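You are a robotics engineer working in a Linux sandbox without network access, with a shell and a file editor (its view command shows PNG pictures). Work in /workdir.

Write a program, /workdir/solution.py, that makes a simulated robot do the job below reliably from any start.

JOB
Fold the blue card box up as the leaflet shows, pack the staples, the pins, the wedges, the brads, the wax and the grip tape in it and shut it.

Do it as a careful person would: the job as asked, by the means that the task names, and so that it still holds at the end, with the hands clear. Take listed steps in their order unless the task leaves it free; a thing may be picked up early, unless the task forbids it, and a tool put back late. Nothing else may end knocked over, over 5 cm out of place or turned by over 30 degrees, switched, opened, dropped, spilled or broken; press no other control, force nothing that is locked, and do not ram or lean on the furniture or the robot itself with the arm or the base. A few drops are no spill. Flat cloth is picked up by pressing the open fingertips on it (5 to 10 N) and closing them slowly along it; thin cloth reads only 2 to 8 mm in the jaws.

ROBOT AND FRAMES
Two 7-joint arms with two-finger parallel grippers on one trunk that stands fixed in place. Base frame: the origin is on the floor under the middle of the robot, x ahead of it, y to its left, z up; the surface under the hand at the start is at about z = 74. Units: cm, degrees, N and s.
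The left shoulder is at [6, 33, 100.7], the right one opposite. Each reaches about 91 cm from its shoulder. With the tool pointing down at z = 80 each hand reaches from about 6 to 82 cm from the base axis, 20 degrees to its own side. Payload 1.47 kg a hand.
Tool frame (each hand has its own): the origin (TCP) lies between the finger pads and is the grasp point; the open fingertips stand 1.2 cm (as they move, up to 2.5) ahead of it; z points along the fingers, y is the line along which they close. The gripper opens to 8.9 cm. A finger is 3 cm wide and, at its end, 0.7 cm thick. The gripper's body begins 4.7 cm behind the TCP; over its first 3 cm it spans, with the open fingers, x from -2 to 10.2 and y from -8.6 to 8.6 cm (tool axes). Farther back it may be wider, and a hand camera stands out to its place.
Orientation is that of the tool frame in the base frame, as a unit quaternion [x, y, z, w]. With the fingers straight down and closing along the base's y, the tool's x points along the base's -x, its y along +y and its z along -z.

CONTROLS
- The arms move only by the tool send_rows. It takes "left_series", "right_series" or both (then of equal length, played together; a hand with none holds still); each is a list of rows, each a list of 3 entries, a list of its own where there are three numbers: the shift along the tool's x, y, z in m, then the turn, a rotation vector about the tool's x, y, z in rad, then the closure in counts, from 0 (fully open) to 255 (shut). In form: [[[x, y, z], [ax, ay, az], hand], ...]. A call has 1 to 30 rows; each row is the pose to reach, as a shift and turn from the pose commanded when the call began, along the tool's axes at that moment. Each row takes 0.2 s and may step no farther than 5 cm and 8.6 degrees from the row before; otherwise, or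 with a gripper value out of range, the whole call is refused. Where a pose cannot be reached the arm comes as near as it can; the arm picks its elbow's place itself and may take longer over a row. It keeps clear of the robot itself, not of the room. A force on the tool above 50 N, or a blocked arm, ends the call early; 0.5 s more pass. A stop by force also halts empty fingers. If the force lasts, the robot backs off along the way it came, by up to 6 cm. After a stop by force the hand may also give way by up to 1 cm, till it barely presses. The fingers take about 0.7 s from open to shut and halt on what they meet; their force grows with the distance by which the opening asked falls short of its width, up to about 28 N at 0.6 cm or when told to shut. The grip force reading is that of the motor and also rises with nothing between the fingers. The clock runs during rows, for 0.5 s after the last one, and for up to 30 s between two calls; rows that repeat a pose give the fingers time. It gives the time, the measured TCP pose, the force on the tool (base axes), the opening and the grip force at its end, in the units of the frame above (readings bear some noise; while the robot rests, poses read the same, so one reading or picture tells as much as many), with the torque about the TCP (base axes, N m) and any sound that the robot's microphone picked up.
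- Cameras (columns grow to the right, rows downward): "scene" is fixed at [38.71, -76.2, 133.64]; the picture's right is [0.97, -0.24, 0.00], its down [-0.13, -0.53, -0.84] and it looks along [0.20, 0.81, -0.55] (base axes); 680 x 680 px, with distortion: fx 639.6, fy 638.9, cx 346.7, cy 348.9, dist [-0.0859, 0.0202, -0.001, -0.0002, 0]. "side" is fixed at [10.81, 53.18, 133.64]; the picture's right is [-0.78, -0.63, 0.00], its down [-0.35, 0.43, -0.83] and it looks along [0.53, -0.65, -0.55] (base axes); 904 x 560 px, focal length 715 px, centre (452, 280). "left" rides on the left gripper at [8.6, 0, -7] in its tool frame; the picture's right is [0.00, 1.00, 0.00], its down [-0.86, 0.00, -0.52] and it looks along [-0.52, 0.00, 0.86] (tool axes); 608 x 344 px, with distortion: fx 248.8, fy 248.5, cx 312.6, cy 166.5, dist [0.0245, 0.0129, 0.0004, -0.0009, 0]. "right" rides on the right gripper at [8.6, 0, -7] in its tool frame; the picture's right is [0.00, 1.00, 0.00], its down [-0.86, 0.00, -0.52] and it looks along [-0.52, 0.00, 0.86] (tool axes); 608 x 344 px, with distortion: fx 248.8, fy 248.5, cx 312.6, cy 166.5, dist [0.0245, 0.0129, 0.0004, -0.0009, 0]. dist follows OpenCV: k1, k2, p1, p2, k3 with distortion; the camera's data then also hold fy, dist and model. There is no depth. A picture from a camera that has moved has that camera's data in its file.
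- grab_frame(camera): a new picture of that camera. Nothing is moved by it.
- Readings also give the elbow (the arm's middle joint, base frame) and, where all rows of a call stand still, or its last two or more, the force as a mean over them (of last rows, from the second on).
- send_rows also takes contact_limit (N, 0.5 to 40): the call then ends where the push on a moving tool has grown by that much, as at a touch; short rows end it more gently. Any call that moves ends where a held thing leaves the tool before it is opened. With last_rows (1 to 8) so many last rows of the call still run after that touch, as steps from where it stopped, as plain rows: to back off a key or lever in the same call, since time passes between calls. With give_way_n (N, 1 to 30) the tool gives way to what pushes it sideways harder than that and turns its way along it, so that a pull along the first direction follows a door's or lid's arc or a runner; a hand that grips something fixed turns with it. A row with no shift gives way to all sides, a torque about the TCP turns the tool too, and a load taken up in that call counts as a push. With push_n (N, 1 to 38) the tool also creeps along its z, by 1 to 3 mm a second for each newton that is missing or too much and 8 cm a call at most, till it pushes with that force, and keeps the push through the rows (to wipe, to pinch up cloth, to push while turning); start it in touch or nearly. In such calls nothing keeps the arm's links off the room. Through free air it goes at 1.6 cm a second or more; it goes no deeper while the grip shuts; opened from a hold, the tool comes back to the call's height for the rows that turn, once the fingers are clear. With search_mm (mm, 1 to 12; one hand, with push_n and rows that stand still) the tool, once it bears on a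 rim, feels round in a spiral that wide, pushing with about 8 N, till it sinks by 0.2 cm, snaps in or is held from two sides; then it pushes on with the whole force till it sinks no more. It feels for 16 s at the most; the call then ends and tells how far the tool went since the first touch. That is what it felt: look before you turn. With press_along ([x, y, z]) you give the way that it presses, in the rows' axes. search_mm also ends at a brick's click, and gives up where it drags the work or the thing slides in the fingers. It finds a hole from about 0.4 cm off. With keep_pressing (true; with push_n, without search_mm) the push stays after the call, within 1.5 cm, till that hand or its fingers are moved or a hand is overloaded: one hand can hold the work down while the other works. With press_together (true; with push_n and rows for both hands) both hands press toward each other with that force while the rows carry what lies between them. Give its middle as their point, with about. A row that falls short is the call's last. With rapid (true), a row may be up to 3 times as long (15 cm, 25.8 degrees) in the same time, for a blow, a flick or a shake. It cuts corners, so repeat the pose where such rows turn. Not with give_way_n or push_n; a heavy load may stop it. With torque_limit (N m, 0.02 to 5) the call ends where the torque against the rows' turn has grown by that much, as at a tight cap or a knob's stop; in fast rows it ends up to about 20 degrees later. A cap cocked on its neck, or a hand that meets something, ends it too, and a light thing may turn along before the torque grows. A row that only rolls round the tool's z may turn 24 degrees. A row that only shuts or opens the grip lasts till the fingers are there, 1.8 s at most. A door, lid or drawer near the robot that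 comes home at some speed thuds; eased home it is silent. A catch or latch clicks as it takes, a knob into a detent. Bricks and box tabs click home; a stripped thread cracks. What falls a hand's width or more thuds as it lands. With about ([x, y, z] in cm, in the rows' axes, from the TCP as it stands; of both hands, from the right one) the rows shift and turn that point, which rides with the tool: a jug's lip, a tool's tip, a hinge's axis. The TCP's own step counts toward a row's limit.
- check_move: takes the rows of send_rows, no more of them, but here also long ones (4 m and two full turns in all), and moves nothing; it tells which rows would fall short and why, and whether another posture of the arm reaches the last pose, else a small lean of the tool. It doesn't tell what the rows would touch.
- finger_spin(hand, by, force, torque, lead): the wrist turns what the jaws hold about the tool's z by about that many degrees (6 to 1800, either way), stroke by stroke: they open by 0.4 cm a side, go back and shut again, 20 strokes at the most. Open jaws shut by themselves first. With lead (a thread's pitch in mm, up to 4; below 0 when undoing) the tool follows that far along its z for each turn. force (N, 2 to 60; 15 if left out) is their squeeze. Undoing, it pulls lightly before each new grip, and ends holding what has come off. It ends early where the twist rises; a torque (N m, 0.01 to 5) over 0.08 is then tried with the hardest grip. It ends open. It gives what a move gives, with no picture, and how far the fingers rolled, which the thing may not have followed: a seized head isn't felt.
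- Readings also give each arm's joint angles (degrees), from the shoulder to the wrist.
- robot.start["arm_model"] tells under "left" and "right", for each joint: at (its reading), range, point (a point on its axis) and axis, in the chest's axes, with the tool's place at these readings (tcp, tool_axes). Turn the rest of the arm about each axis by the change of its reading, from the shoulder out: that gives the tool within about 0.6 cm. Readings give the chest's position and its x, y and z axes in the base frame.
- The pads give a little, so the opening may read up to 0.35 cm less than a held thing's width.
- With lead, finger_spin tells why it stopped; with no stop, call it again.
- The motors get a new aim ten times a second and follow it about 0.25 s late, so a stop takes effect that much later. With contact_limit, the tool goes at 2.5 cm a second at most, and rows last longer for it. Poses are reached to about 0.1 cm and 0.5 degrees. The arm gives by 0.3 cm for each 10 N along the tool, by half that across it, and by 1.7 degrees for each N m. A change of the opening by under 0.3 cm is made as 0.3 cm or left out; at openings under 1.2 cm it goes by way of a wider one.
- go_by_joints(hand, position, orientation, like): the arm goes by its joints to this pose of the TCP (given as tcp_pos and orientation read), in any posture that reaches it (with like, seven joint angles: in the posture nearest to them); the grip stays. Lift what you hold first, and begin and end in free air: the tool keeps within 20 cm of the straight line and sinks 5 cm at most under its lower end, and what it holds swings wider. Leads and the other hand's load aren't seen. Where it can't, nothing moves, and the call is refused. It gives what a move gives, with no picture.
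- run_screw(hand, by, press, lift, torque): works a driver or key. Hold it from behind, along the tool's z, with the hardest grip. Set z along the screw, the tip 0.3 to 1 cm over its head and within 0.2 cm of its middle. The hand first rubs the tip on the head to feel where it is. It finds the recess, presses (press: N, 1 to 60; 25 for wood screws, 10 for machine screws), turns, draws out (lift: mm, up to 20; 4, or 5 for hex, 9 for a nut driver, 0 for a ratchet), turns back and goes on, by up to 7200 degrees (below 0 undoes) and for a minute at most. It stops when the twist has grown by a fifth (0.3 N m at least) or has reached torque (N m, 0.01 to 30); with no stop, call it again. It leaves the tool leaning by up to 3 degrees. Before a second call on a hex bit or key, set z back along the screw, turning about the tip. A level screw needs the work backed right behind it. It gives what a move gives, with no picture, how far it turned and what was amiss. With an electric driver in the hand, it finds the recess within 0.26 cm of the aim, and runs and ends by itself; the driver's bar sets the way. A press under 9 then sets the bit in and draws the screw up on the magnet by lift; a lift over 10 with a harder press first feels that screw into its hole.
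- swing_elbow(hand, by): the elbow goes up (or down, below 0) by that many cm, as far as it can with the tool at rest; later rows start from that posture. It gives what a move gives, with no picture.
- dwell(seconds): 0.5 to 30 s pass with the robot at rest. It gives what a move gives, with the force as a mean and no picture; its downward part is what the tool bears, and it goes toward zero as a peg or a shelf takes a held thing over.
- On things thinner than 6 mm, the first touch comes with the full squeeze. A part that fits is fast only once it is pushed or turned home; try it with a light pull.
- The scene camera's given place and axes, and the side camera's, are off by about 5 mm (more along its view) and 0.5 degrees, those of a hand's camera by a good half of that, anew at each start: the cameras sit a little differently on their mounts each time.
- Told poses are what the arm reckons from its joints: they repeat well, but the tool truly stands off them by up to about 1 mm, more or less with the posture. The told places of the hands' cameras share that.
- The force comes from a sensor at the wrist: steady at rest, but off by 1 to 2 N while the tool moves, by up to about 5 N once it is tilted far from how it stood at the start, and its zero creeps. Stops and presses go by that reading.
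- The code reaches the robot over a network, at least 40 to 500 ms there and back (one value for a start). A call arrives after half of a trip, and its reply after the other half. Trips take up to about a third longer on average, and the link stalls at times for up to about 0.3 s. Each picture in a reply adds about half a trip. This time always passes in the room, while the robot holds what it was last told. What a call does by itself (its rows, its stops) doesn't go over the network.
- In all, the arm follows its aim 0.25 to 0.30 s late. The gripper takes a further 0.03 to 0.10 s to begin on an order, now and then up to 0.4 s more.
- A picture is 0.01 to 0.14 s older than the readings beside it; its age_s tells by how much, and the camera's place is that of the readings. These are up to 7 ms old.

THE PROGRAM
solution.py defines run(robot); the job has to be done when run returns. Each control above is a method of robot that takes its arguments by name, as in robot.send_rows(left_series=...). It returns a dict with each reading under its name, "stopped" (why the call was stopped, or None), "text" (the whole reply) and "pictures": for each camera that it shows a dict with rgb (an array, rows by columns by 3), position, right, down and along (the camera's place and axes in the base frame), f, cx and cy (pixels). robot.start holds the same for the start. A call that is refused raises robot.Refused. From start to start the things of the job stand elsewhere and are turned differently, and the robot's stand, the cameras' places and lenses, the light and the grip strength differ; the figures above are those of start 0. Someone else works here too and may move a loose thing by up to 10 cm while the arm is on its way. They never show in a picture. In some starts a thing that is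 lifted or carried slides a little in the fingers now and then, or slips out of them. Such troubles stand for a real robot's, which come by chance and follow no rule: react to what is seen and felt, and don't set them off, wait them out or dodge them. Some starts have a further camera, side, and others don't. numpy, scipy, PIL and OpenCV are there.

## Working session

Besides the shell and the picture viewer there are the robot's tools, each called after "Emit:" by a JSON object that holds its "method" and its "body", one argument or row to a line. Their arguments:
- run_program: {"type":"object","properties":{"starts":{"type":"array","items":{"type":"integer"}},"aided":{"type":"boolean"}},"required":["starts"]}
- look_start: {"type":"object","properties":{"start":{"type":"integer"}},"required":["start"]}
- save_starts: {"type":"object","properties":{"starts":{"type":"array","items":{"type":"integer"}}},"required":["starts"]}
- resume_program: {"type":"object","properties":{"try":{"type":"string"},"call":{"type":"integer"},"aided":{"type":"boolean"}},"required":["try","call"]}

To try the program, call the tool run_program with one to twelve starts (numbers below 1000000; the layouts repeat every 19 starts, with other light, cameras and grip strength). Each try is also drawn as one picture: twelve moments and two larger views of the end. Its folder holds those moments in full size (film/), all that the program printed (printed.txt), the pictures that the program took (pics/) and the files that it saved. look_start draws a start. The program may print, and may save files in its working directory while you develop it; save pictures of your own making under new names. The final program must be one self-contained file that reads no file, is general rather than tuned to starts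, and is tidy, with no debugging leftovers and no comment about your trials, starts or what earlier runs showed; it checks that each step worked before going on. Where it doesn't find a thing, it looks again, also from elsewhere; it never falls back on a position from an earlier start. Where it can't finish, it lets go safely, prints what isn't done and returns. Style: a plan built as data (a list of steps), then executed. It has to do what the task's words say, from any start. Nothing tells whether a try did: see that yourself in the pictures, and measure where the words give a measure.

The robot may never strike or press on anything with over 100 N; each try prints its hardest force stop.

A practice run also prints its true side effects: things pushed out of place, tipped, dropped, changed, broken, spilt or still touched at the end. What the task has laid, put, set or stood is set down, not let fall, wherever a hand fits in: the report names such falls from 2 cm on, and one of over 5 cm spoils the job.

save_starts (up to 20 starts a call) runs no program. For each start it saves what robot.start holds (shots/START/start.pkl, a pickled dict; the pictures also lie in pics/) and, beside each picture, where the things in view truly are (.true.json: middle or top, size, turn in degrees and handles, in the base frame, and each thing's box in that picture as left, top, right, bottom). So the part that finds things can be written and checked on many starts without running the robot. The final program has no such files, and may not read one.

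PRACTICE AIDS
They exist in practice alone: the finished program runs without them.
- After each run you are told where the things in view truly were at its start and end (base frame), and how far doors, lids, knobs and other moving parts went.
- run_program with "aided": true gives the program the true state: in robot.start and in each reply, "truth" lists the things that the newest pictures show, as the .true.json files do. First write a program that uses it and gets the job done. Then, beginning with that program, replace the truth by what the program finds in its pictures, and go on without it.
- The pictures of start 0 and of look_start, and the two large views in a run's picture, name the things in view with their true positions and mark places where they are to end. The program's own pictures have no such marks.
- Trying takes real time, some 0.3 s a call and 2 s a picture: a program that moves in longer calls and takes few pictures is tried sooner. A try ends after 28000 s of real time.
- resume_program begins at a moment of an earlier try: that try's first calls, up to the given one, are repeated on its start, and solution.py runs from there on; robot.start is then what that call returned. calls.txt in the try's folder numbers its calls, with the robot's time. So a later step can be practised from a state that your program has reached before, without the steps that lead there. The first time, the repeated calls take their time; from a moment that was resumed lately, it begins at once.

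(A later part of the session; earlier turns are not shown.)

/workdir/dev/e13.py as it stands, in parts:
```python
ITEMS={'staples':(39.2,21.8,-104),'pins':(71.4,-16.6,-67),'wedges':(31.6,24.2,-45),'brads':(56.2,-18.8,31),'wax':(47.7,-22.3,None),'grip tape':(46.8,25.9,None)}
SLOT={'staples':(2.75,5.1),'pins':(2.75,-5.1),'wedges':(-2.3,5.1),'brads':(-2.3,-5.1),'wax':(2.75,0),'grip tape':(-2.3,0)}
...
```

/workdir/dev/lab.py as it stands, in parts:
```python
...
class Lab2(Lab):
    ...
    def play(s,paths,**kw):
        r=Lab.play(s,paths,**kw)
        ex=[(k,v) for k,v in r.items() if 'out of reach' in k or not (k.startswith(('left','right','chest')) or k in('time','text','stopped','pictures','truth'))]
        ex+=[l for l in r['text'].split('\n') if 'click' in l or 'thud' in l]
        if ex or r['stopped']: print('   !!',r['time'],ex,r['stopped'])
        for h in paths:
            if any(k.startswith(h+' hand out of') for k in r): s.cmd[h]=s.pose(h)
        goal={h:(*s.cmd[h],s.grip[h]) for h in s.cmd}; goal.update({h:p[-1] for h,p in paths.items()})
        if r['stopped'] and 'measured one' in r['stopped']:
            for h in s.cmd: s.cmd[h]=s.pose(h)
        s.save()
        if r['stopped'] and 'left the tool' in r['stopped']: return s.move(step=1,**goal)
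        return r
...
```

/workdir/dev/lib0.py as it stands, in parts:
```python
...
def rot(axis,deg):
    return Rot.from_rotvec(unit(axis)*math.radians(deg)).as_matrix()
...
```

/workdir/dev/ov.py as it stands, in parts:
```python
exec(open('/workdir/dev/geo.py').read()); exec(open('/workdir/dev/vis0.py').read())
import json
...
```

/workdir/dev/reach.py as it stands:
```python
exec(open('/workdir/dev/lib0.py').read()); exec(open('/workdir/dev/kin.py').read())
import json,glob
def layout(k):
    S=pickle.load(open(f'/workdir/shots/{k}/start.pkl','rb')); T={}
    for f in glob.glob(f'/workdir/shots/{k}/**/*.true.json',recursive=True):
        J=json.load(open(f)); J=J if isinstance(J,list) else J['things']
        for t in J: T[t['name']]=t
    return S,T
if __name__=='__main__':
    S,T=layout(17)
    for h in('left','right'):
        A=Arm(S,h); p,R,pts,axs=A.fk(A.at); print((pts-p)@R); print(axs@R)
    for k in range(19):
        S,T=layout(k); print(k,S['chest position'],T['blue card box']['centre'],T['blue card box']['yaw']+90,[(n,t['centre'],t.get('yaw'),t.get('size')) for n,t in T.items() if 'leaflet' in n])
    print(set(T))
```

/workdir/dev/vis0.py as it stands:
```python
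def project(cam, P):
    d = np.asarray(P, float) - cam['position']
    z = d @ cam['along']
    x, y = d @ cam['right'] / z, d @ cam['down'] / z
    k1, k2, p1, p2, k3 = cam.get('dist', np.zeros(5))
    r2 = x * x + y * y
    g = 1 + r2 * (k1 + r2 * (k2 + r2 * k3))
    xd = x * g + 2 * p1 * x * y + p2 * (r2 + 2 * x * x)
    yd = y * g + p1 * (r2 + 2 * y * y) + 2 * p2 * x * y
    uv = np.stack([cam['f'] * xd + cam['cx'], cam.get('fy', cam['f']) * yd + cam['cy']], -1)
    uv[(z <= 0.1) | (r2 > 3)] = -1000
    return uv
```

View /tmp/a.png

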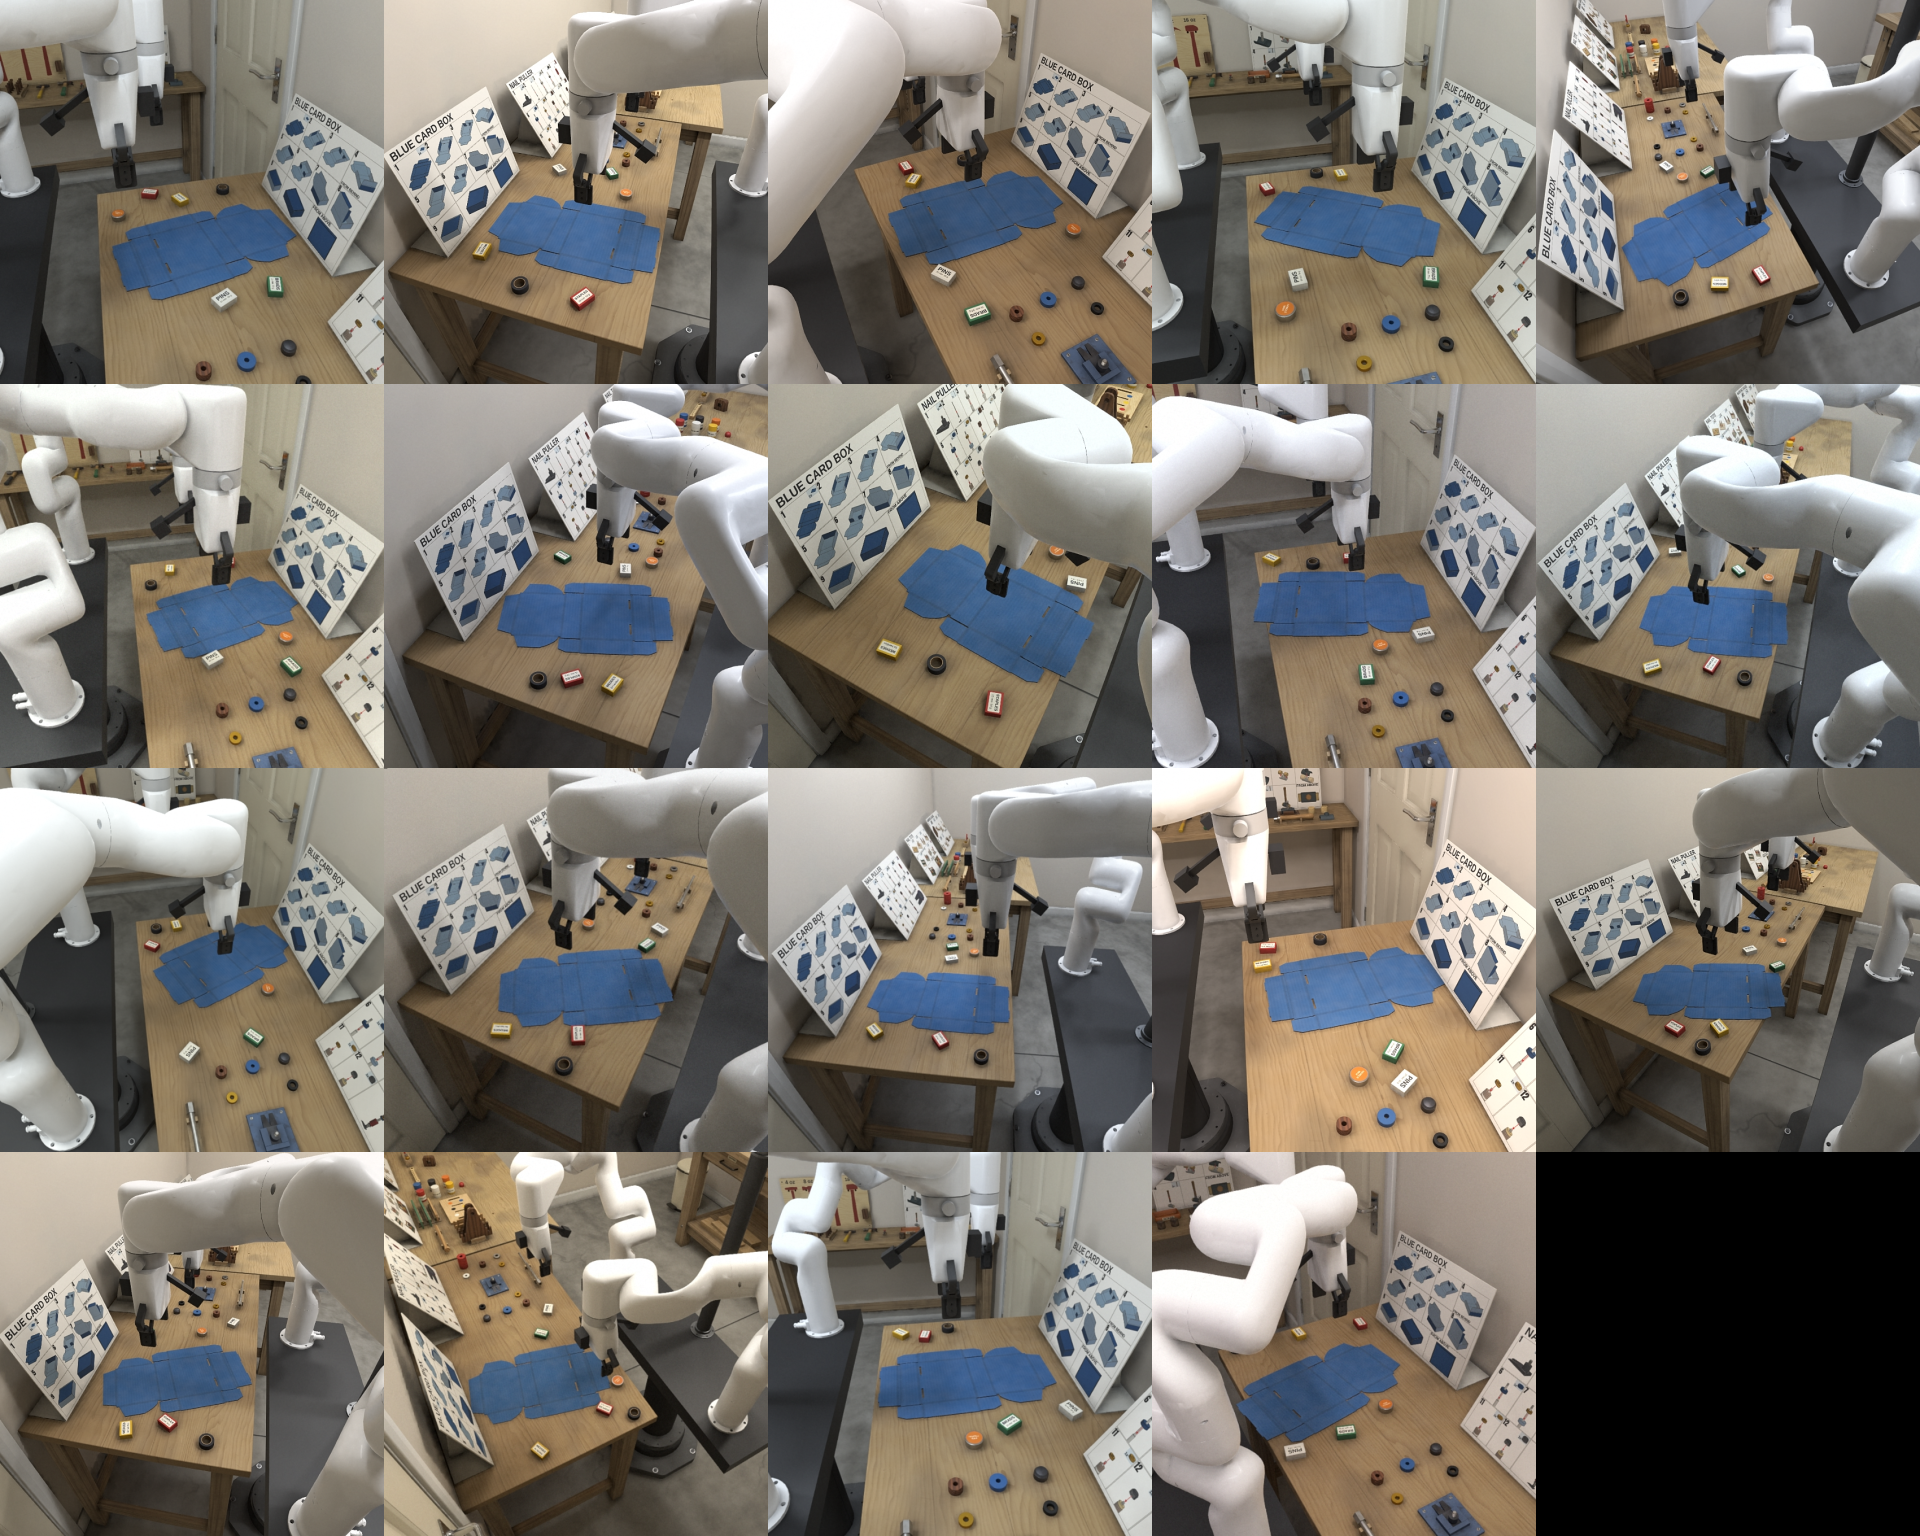

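View /tmp/b.png

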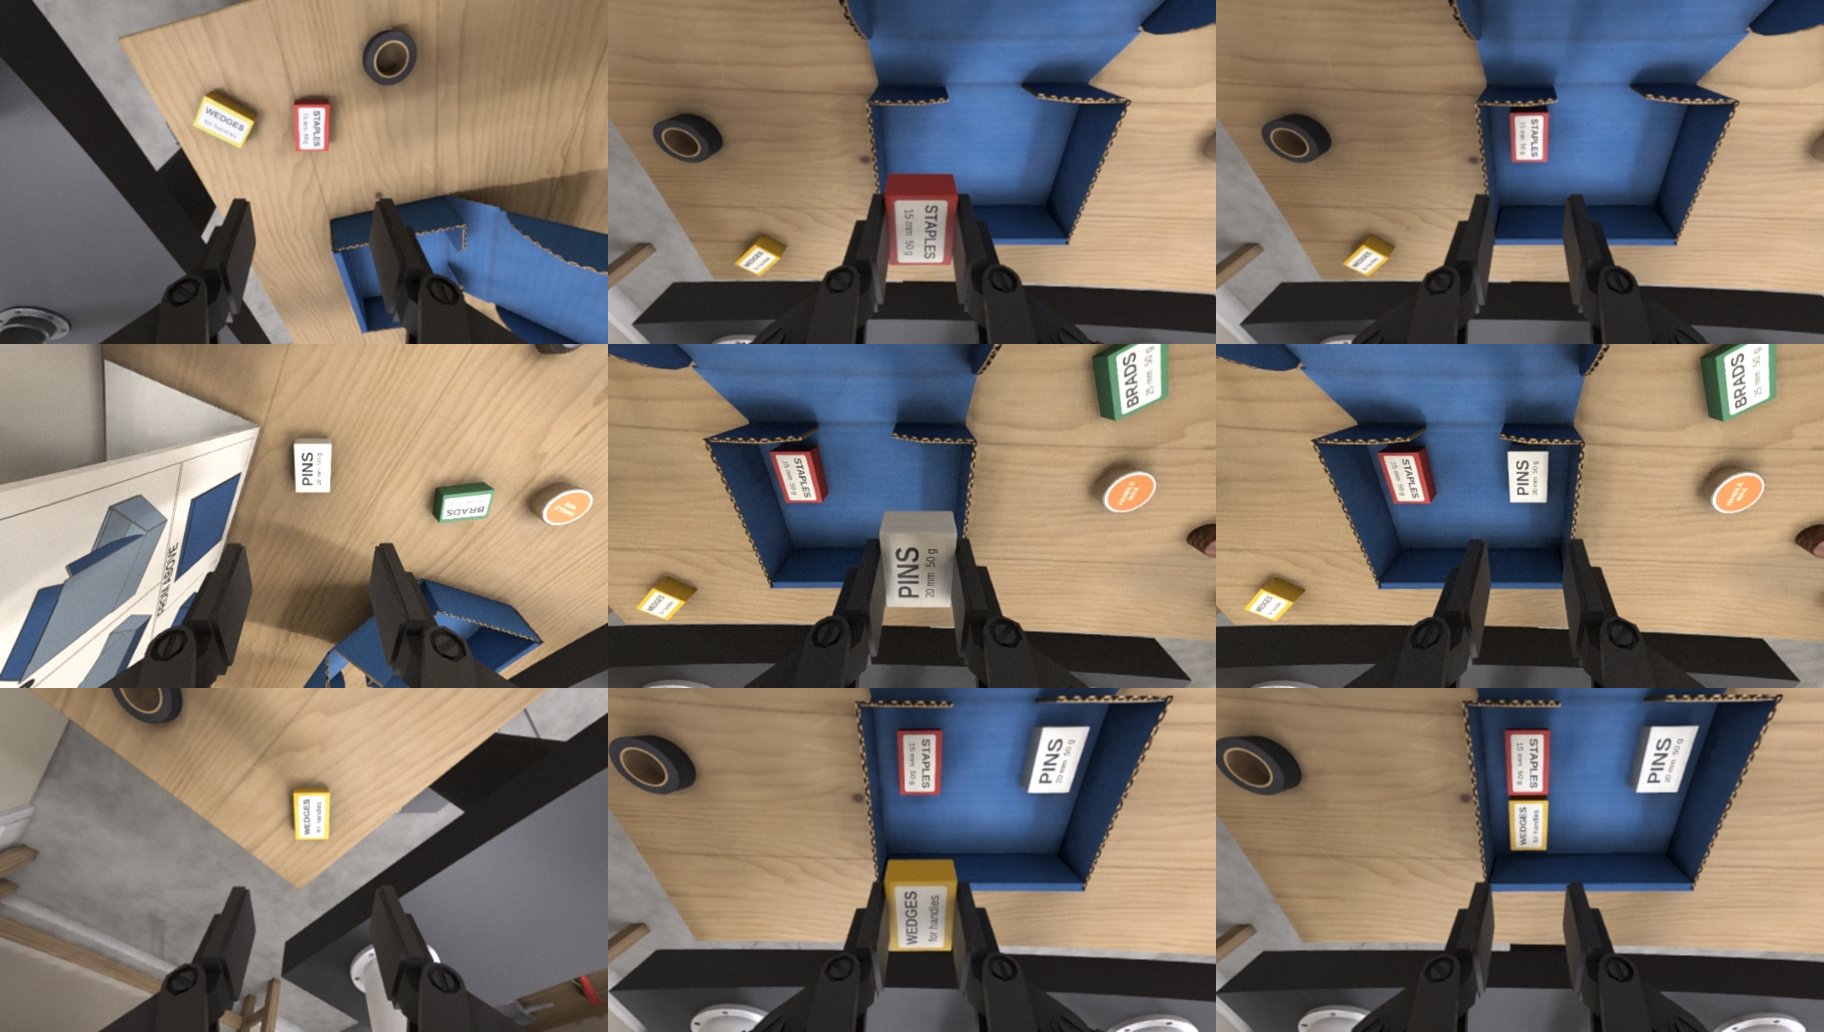

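```bash
cd /workdir/dev; cat > lay.py <<'E'
exec(open('/workdir/dev/reach.py').read().split("if __name__")[0]); exec(open('/workdir/dev/vis0.py').read())
tiles=[]
for k in range(19):
    S,T=layout(k); b=T['blue card box']; c=np.array(b['centre']); Rb=rot(Z,b['yaw']+90)
    out=[]
    for n in('staples','pins','wedges','brads','wax','grip tape'):
        if n in T: p=Rb.T@(np.array(T[n]['centre'])-c); out.append('%s(%.0f,%.0f,%.0f)'%(n[:3],p[0],p[1],(T[n]['yaw']-b['yaw'])%180-90))
        else: out.append(n[:3]+'?')
    print(k,b['centre'][:2],b['yaw']+90,' '.join(out))
    uu,vv=np.meshgrid(np.arange(-28,48,.2),np.arange(38,-38,-.2)); P=np.stack([uu,vv,0*uu],-1).reshape(-1,3)@Rb.T+[c[0],c[1],74]
    cam=S['pictures']['scene']; uv=project(cam,P).reshape(*uu.shape,2).astype(np.float32)
    im=cv2.remap(np.ascontiguousarray(cam['rgb'][:,:,::-1]),uv[...,0],uv[...,1],cv2.INTER_LINEAR)
    for u in(-20,-15,30,35,40): cv2.line(im,(int((u+28)*5),0),(int((u+28)*5),380),(0,255,255),1)
    cv2.putText(im,str(k),(5,20),0,.7,(0,0,255),2); tiles.append(im)
tiles.append(0*tiles[0])
cv2.imwrite('/tmp/a.png',np.vstack([np.hstack(tiles[i:i+5]) for i in range(0,20,5)]))
E
python3 lay.py
```

```text
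0 [51.8, -9.8] 8.0 sta(-2,27,-33) pin(1,-19,16) wed(6,20,-74) bra(13,-20,63) wax(-13,20,-41) gri(20,21,-4)
1 [48.7, 5.0] 1.0 sta(-3,20,57) pin(19,-27,-41) wed(26,14,-86) bra(2,-30,-54) wax(-5,-20,-3) gri(12,21,60)
2 [50.2, -0.8] -3.0 sta(-7,25,-85) pin(-11,-17,-54) wed(-7,18,48) bra(-8,-29,-2) wax(24,-17,-82) gri(11,22,-60)
3 [45.9, -11.1] -33.0 sta(-21,7,-40) pin(3,-24,-53) wed(-4,22,-54) bra(29,-14,-81) wax(4,-32,-79) gri(-12,20,-58)
4 [41.7, 2.9] 16.0 sta(-0,24,85) pin(2,-30,-77) wed(11,20,-35) bra(-9,-20,8) wax(-0,-22,-1) gri(21,17,36)
5 [47.3, -11.2] 12.0 sta(20,22,60) pin(-7,-16,9) wed(-2,27,67) bra(10,-27,-85) wax(15,-18,-65) gri(-11,21,-67)
6 [42.4, -0.8] 20.0 sta(8,22,24) pin(-5,-19,89) wed(-2,23,59) bra(14,-24,-39) wax(-13,-23,-19) gri(16,23,-29)
7 [40.9, -9.5] -4.0 sta(-7,22,-67) pin(-9,-16,19) wed(18,23,12) bra(13,-19,4) wax(-0,-23,75) gri(7,21,63)
8 [40.8, 3.9] -14.0 sta(8,19,3) pin(26,-14,17) wed(-16,19,-36) bra(11,-27,-86) wax(15,-18,23) gri(-3,17,24)
9 [41.1, 3.9] 11.0 sta(4,18,66) pin(25,-30,13) wed(20,20,28) bra(-0,-21,-49) wax(-11,-18,-25) gri(-5,21,-29)
10 [48.3, 9.0] 22.0 sta(-12,18,-62) pin(-23,-23,20) wed(0,23,73) bra(-6,-29,-75) wax(8,-18,60) gri(-6,26,39)
11 [42.3, 1.9] 32.0 sta(9,17,87) pin(-21,-21,-54) wed(27,14,-8) bra(-15,-14,38) wax(2,-25,-54) gri(13,25,-56)
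12 [48.8, -10.3] -1.0 sta(2,18,-51) pin(5,-21,21) wed(22,17,-40) bra(6,-30,21) wax(-3,-26,52) gri(-10,22,-81)
13 [53.6, -9.6] 2.0 sta(-15,21,-11) pin(6,-32,33) wed(-17,13,2) bra(7,-24,46) wax(-2,-29,36) gri(1,21,-88)
14 [50.2, -0.8] 26.0 sta(14,18,-33) pin(-8,-21,27) wed(2,17,-56) bra(-17,-11,31) wax(-21,-27,-87) gri(6,24,7)
15 [40.5, -7.7] 23.0 sta(11,17,-54) pin(-21,-24,45) wed(22,17,86) bra(11,-23,-89) wax(-8,-20,-76) gri(2,25,81)
16 [47.9, -5.6] -14.0 sta(-13,16,-41) pin(-4,-32,70) wed(10,25,-53) bra(1,-20,-32) wax(-20,7,29) gri(-21,19,-8)
17 [43.6, 0.2] 2.0 sta(-4,22,74) pin(27,-18,-69) wed(-11,24,-47) bra(12,-19,29) wax(3,-23,-3) gri(4,26,27)
18 [35.9, 5.8] 9.0 sta(32,17,75) pin(-14,-16,-23) wed(13,24,83) bra(-1,-18,-29) wax(13,-17,-8) gri(-6,30,-38)
```

View /tmp/a.png

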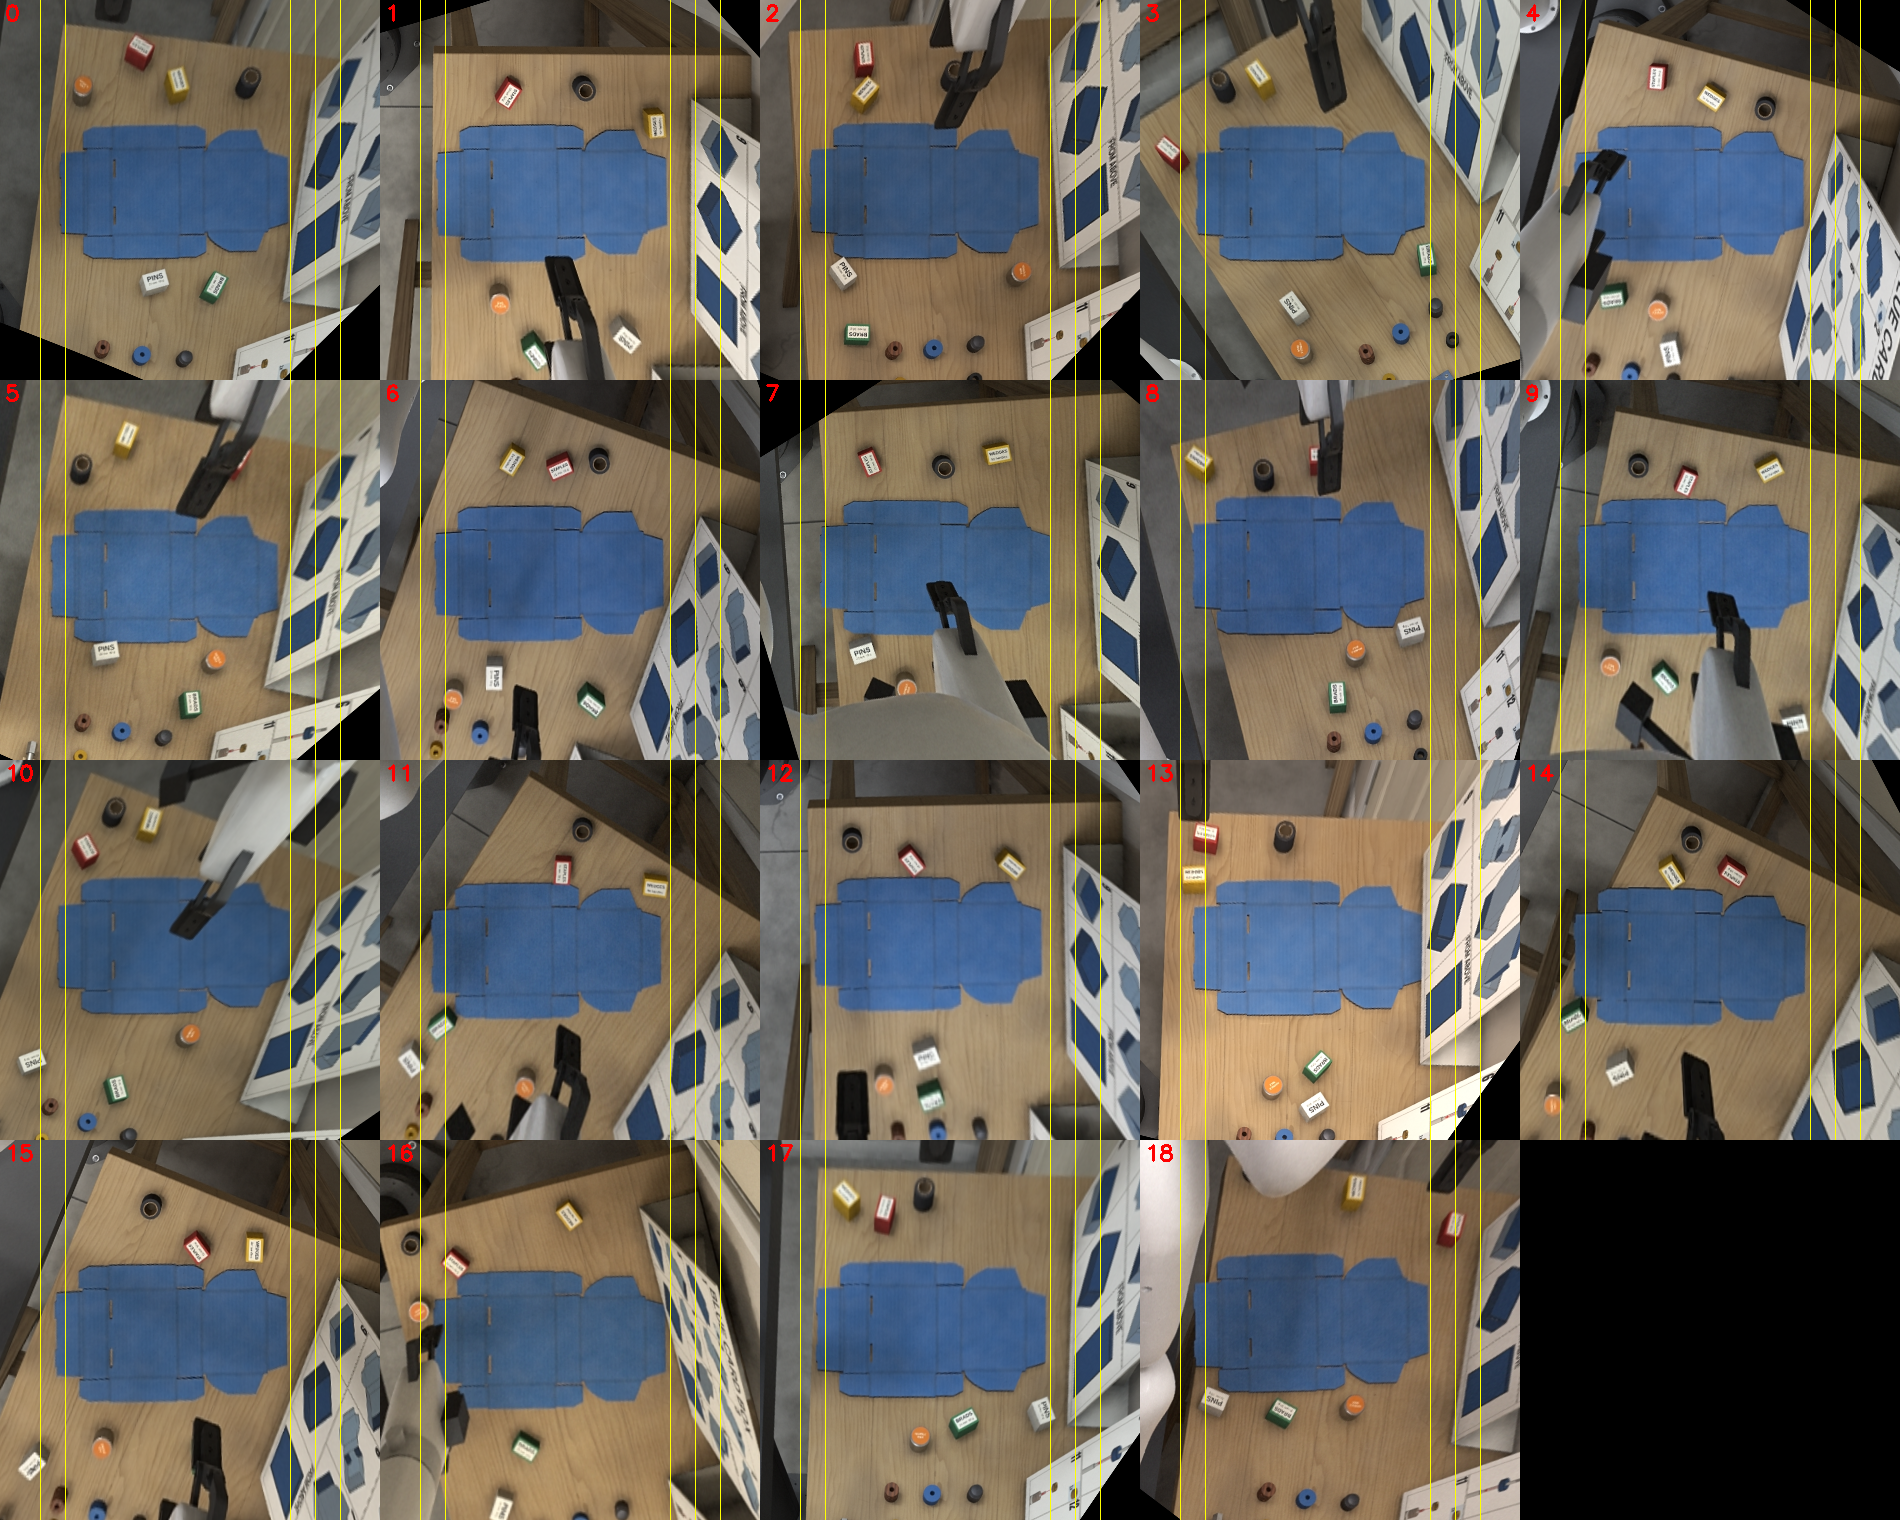

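```bash
mkdir -p /workdir/src && cd /workdir/src && cat > a_base.py <<'E'
"""Fold the blue card box as its leaflet shows, pack six things in it and shut it.

Lengths are in cm, angles in degrees, forces in N.  Most places are given in the box's frame:
the origin is on the table under the middle of its floor, u points to the lid, v to the left
and w up.  A side is 1 (left) or -1 (right), for the hands as for the flaps.
"""
import math
import re
from collections import namedtuple

import cv2
import numpy as np
from scipy.optimize import minimize
from scipy.spatial import cKDTree
from scipy.spatial.transform import Rotation

TABLE = 74.0
LEFT, RIGHT = 1, -1
NAME = {LEFT: 'left', RIGHT: 'right'}
X, Y, Z = np.eye(3)


class Failed(Exception):
    """A step did not go as it should."""


# ---------------------------------------------------------------------------- geometry

def unit(vector):
    return vector / np.linalg.norm(vector, axis=-1, keepdims=True)


def cos_sin(angle):
    return math.cos(math.radians(angle)), math.sin(math.radians(angle))


def rot(axis, angle):
    c, s = cos_sin(angle)
    x, y, z = axis
    return c * np.eye(3) + s * np.array([[0, -z, y], [z, 0, -x], [-y, x, 0]]) + (1 - c) * np.outer(axis, axis)


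def rotvec(matrix):
    return Rotation.from_matrix(matrix).as_rotvec()


def from_rotvec(vector):
    return Rotation.from_rotvec(vector).as_matrix()


def lean(turn, du=0, dv=0):
    """The tool orientation `turn` with the wrist leant toward +u and +v by these angles."""
    return rot(Y, du) @ rot(X, -dv) @ turn


# The tool pointing down, named after where its camera stands.
NEAR = np.diag([-1.0, 1.0, -1.0])
FAR = rot(Z, 180) @ NEAR
OUT = {side: rot(Z, -90 * side) @ NEAR for side in NAME}


def swing_and_yaw(turn):
    """Splits a tool orientation into a lean (rotation vector) and a yaw from NEAR."""
    axis = np.cross(-Z, turn[:, 2])
    size = np.linalg.norm(axis)
    swing = axis * math.atan2(size, -turn[2, 2]) / max(size, 1e-9)
    upright = from_rotvec(swing).T @ turn @ NEAR
    return swing, math.degrees(math.atan2(upright[1, 0], upright[0, 0]))


E
cat > b_rig.py <<'E'
# ---------------------------------------------------------------------------- the arms

# A pose to pass through.  `at` is a point of the fingertips: on the gripping face of `finger`
# (+1 or -1 along the tool's y; 0 is between the two), `edge` cm across it along the tool's x.
Key = namedtuple('Key', 'at turn width finger edge', defaults=(0.0, 0, 0.0))

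WIDTHS = (0, 0.6, 1.2, 1.87, 2.6, 3.69, 4.68, 5.8, 6.81, 7.88, 8.89)
COUNTS = (255, 238, 220, 200, 180, 150, 120, 90, 60, 30, 0)
EASY_JOINTS = [30, 10, 0, 120, 0, 50, 20]


def fingertip(width, finger=0, edge=0.0):
    """A fingertip point in the tool's frame; the fingers move forward as they close."""
    return np.array([edge, finger * width / 2, math.sqrt(5.5 ** 2 - (width / 2 - 0.9) ** 2) - 3.0])


class Arms:
    """Moves the two hands along keys given in a frame that lies on the table."""

    def __init__(self, robot):
        self.robot = robot
        self.reply = robot.start
        self.heard = ''
        self.origin, self.axes = np.array([45.0, 0.0, TABLE]), np.eye(3)
        self.aim = {side: (*self.pose(side), self.width(side)) for side in NAME}
        self.shoulder = {side: np.array(robot.start['chest position']) + [6, 33 * side, 0] for side in NAME}

    def read(self, side, what):
        return np.array(self.reply[f'{NAME[side]}_{what}'], float)

    def pose(self, side):
        return self.read(side, 'tcp_pos'), Rotation.from_quat(self.read(side, 'orientation')).as_matrix()

    def width(self, side):
        return float(self.read(side, 'gripper_width'))

    def force(self, side):
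        steady = f'{NAME[side]}_mean force' in self.reply
        return self.read(side, 'mean force' if steady else 'contact_force') @ self.axes

    def local(self, point):
        return (point - self.origin) @ self.axes

    def tip(self, side, finger=0, edge=0.0):
        """Where the fingertips are measured to be."""
        place, turn = self.pose(side)
        return self.local(place + turn @ fingertip(self.width(side), finger, edge))

    def key(self, side, finger=0, edge=0.0):
        """The key that the hand was last told."""
        place, turn, width = self.aim[side]
        return Key(self.local(place + turn @ fingertip(width, finger, edge)), self.axes.T @ turn, width, finger, edge)

    def tool(self, key):
        turn = self.axes @ key.turn
        return self.origin + self.axes @ key.at - turn @ fingertip(*key[2:]), turn, key.width

    def spare_reach(self, side, key):
        """How far the arm is from being stretched at this key."""
        place, turn, _ = self.tool(key)
        x, y, z = (self.shoulder[side] - place) @ turn
        return 64.9 - math.hypot(math.hypot(x, y) - 7.6, z + 24.7)

    def wrist_roll(self, side, key):
        """The last joint's angle at this key, roughly; it ends near 5 and 355."""
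        place, turn, _ = self.tool(key)
        x, y, _ = place - 24.7 * turn[:, 2] - self.shoulder[side]
        return (swing_and_yaw(turn)[1] - math.degrees(math.atan2(y, x))) % 360

    def leg(self, side, start, end, step, turn):
        """Tool poses from one key to the next; a wide turn goes the way that the wrist can."""
        (swing0, yaw0), (swing1, yaw1) = swing_and_yaw(start.turn), swing_and_yaw(end.turn)
        roll = (yaw1 - yaw0 + 180) % 360 - 180
        if abs(roll) > 20:
            roll += 360 * round((self.wrist_roll(side, end) - self.wrist_roll(side, start) - roll) / 360)

        def between(t):
            return self.tool(end._replace(
                at=start.at + t * (np.array(end.at) - start.at), width=start.width + t * (end.width - start.width),
                turn=from_rotvec(swing0 + t * (swing1 - swing0)) @ rot(Z, yaw0 + t * roll) @ NEAR))

        (place0, turn0, _), (place1, turn1, _) = between(0.45), between(0.55)
        way = max(np.linalg.norm(end.at - start.at), 10 * np.linalg.norm(place1 - place0))
        count = math.ceil(max(1, way / step, 10 * math.degrees(np.linalg.norm(rotvec(turn0.T @ turn1))) / turn))
        return [between((k + 1) / count) for k in range(count)]

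    def move(self, goals, step=1.0, turn=7.5, rest=0, **limits):
        """Takes each hand of `goals` through its keys, `step` cm a row at most, then rests some rows."""
        paths = {}
        for side, keys in goals.items():
            paths[side], (place, turned, width) = [], self.aim[side]
            for key in [keys] if isinstance(keys, Key) else keys:
                if self.spare_reach(side, key) < 0.5:
                    raise Failed(f'the {NAME[side]} arm does not reach far enough')
                at = self.local(place + turned @ fingertip(width, key.finger, key.edge))
                paths[side] += self.leg(side, Key(at, self.axes.T @ turned, width, *key[3:]), key, step, turn)
                place, turned, width = paths[side][-1]
        length = max(map(len, paths.values())) + rest
        return self.play({side: path + path[-1:] * (length - len(path)) for side, path in paths.items()}, limits)

    def travel(self, goals, rest=0):
        self.move(goals, step=3.5, rest=rest)

    def play(self, paths, limits):
        """Sends the paths as rows.  Tells whether a touch ended them early."""
        done, length = 0, len(next(iter(paths.values())))
        self.heard = ''
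        while done < length:
            series = {}
            for side, path in paths.items():
                place, turn, _ = self.aim[side]
                series[f'{NAME[side]}_series'] = [
                    [((p - place) @ turn / 100).tolist(), rotvec(turn.T @ r).tolist(), round(np.interp(w, WIDTHS, COUNTS))]
                    for p, r, w in path[done:done + 30]]
            self.reply = self.robot.send_rows(**series, **limits)
            self.heard += str(self.reply.get('heard', ''))
            stop = self.reply['stopped'] or next((key for key in self.reply if 'out of reach' in key), '')
            if not stop:
                done = min(done + 30, length)
                self.aim.update({side: path[done - 1] for side, path in paths.items()})
                continue
            row = re.search(r'row (\d+)', stop)
            done += int(row.group(1)) - 1 if row else 0
            wanted = dict(self.aim)
            wanted.update({side: path[done] for side, path in paths.items()})
            for side in NAME if 'measured one' in stop else paths:
                self.aim[side] = (*self.pose(side), wanted[side][2])
            if 'left the tool' in stop:
                self.move({side: Key(self.local(p + r @ fingertip(w)), self.axes.T @ r, w) for side, (p, r, w) in wanted.items()})
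                done += 1
            elif limits and self.reply['stopped'] and 'measured one' not in stop:
                return True
            else:
                raise Failed(stop)
        return False

    def shift(self, side, by, **how):
        key = self.key(side)
        return self.move({side: key._replace(at=key.at + by)}, **how)

    def grip(self, side, width, rest=4):
        """Sets the opening with the fingertips kept in place, and returns what it then reads."""
        self.move({side: self.key(side)._replace(width=width)}, step=0.5, rest=rest)
        return self.width(side)

    def unwind(self, side, key):
        """Goes to a key in free air by the joints, which brings the arm into an easy posture."""
        place, turn, _ = self.tool(key._replace(width=self.aim[side][2]))
        like = np.array(EASY_JOINTS) * [side, 1, 1, 1, 1, 1, side]
        self.reply = self.robot.go_by_joints(hand=NAME[side], position=place.tolist(), like=like.tolist(),
                                             orientation=Rotation.from_matrix(turn).as_quat().tolist())
        self.aim[side] = (place, turn, self.aim[side][2])


E
cat > x1.py <<'E'
def run(robot):
    import pickle
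    A=Arms(robot); pics=[robot.start['pictures']]; T=robot.start['truth']
    b=[t for t in T if t['name']=='blue card box'][0]
    def snap():
        P={}
        for n in('left','right'): P.update(robot.grab_frame(camera=n)['pictures'])
        pics.append(P); print([A.reply[n+k] for n in('left','right') for k in('_joint angles','_elbow')])
    for s in sorted(NAME,key=lambda s:s*A.pose(s)[0][1]): A.unwind(s,Key([-3,24*s,28],FAR))
    A.travel({s:Key([1,14*s,30],lean(FAR,du=-31)) for s in NAME},rest=2); snap()
    A.origin=np.array(b['centre'][:2]+[74.]); A.axes=rot(Z,b['yaw']+90)
    A.travel({s:Key([3,14*s,17],lean(OUT[s],dv=12*s)) for s in NAME},rest=2); snap()
    A.travel({s:Key([3,13*s,19],lean(FAR,du=-25)) for s in NAME},rest=2); snap()
    pickle.dump((pics,T),open('pics.pkl','wb'))
E
cat a_base.py b_rig.py x1.py > ../solution.py
```

```text
(no output)
```

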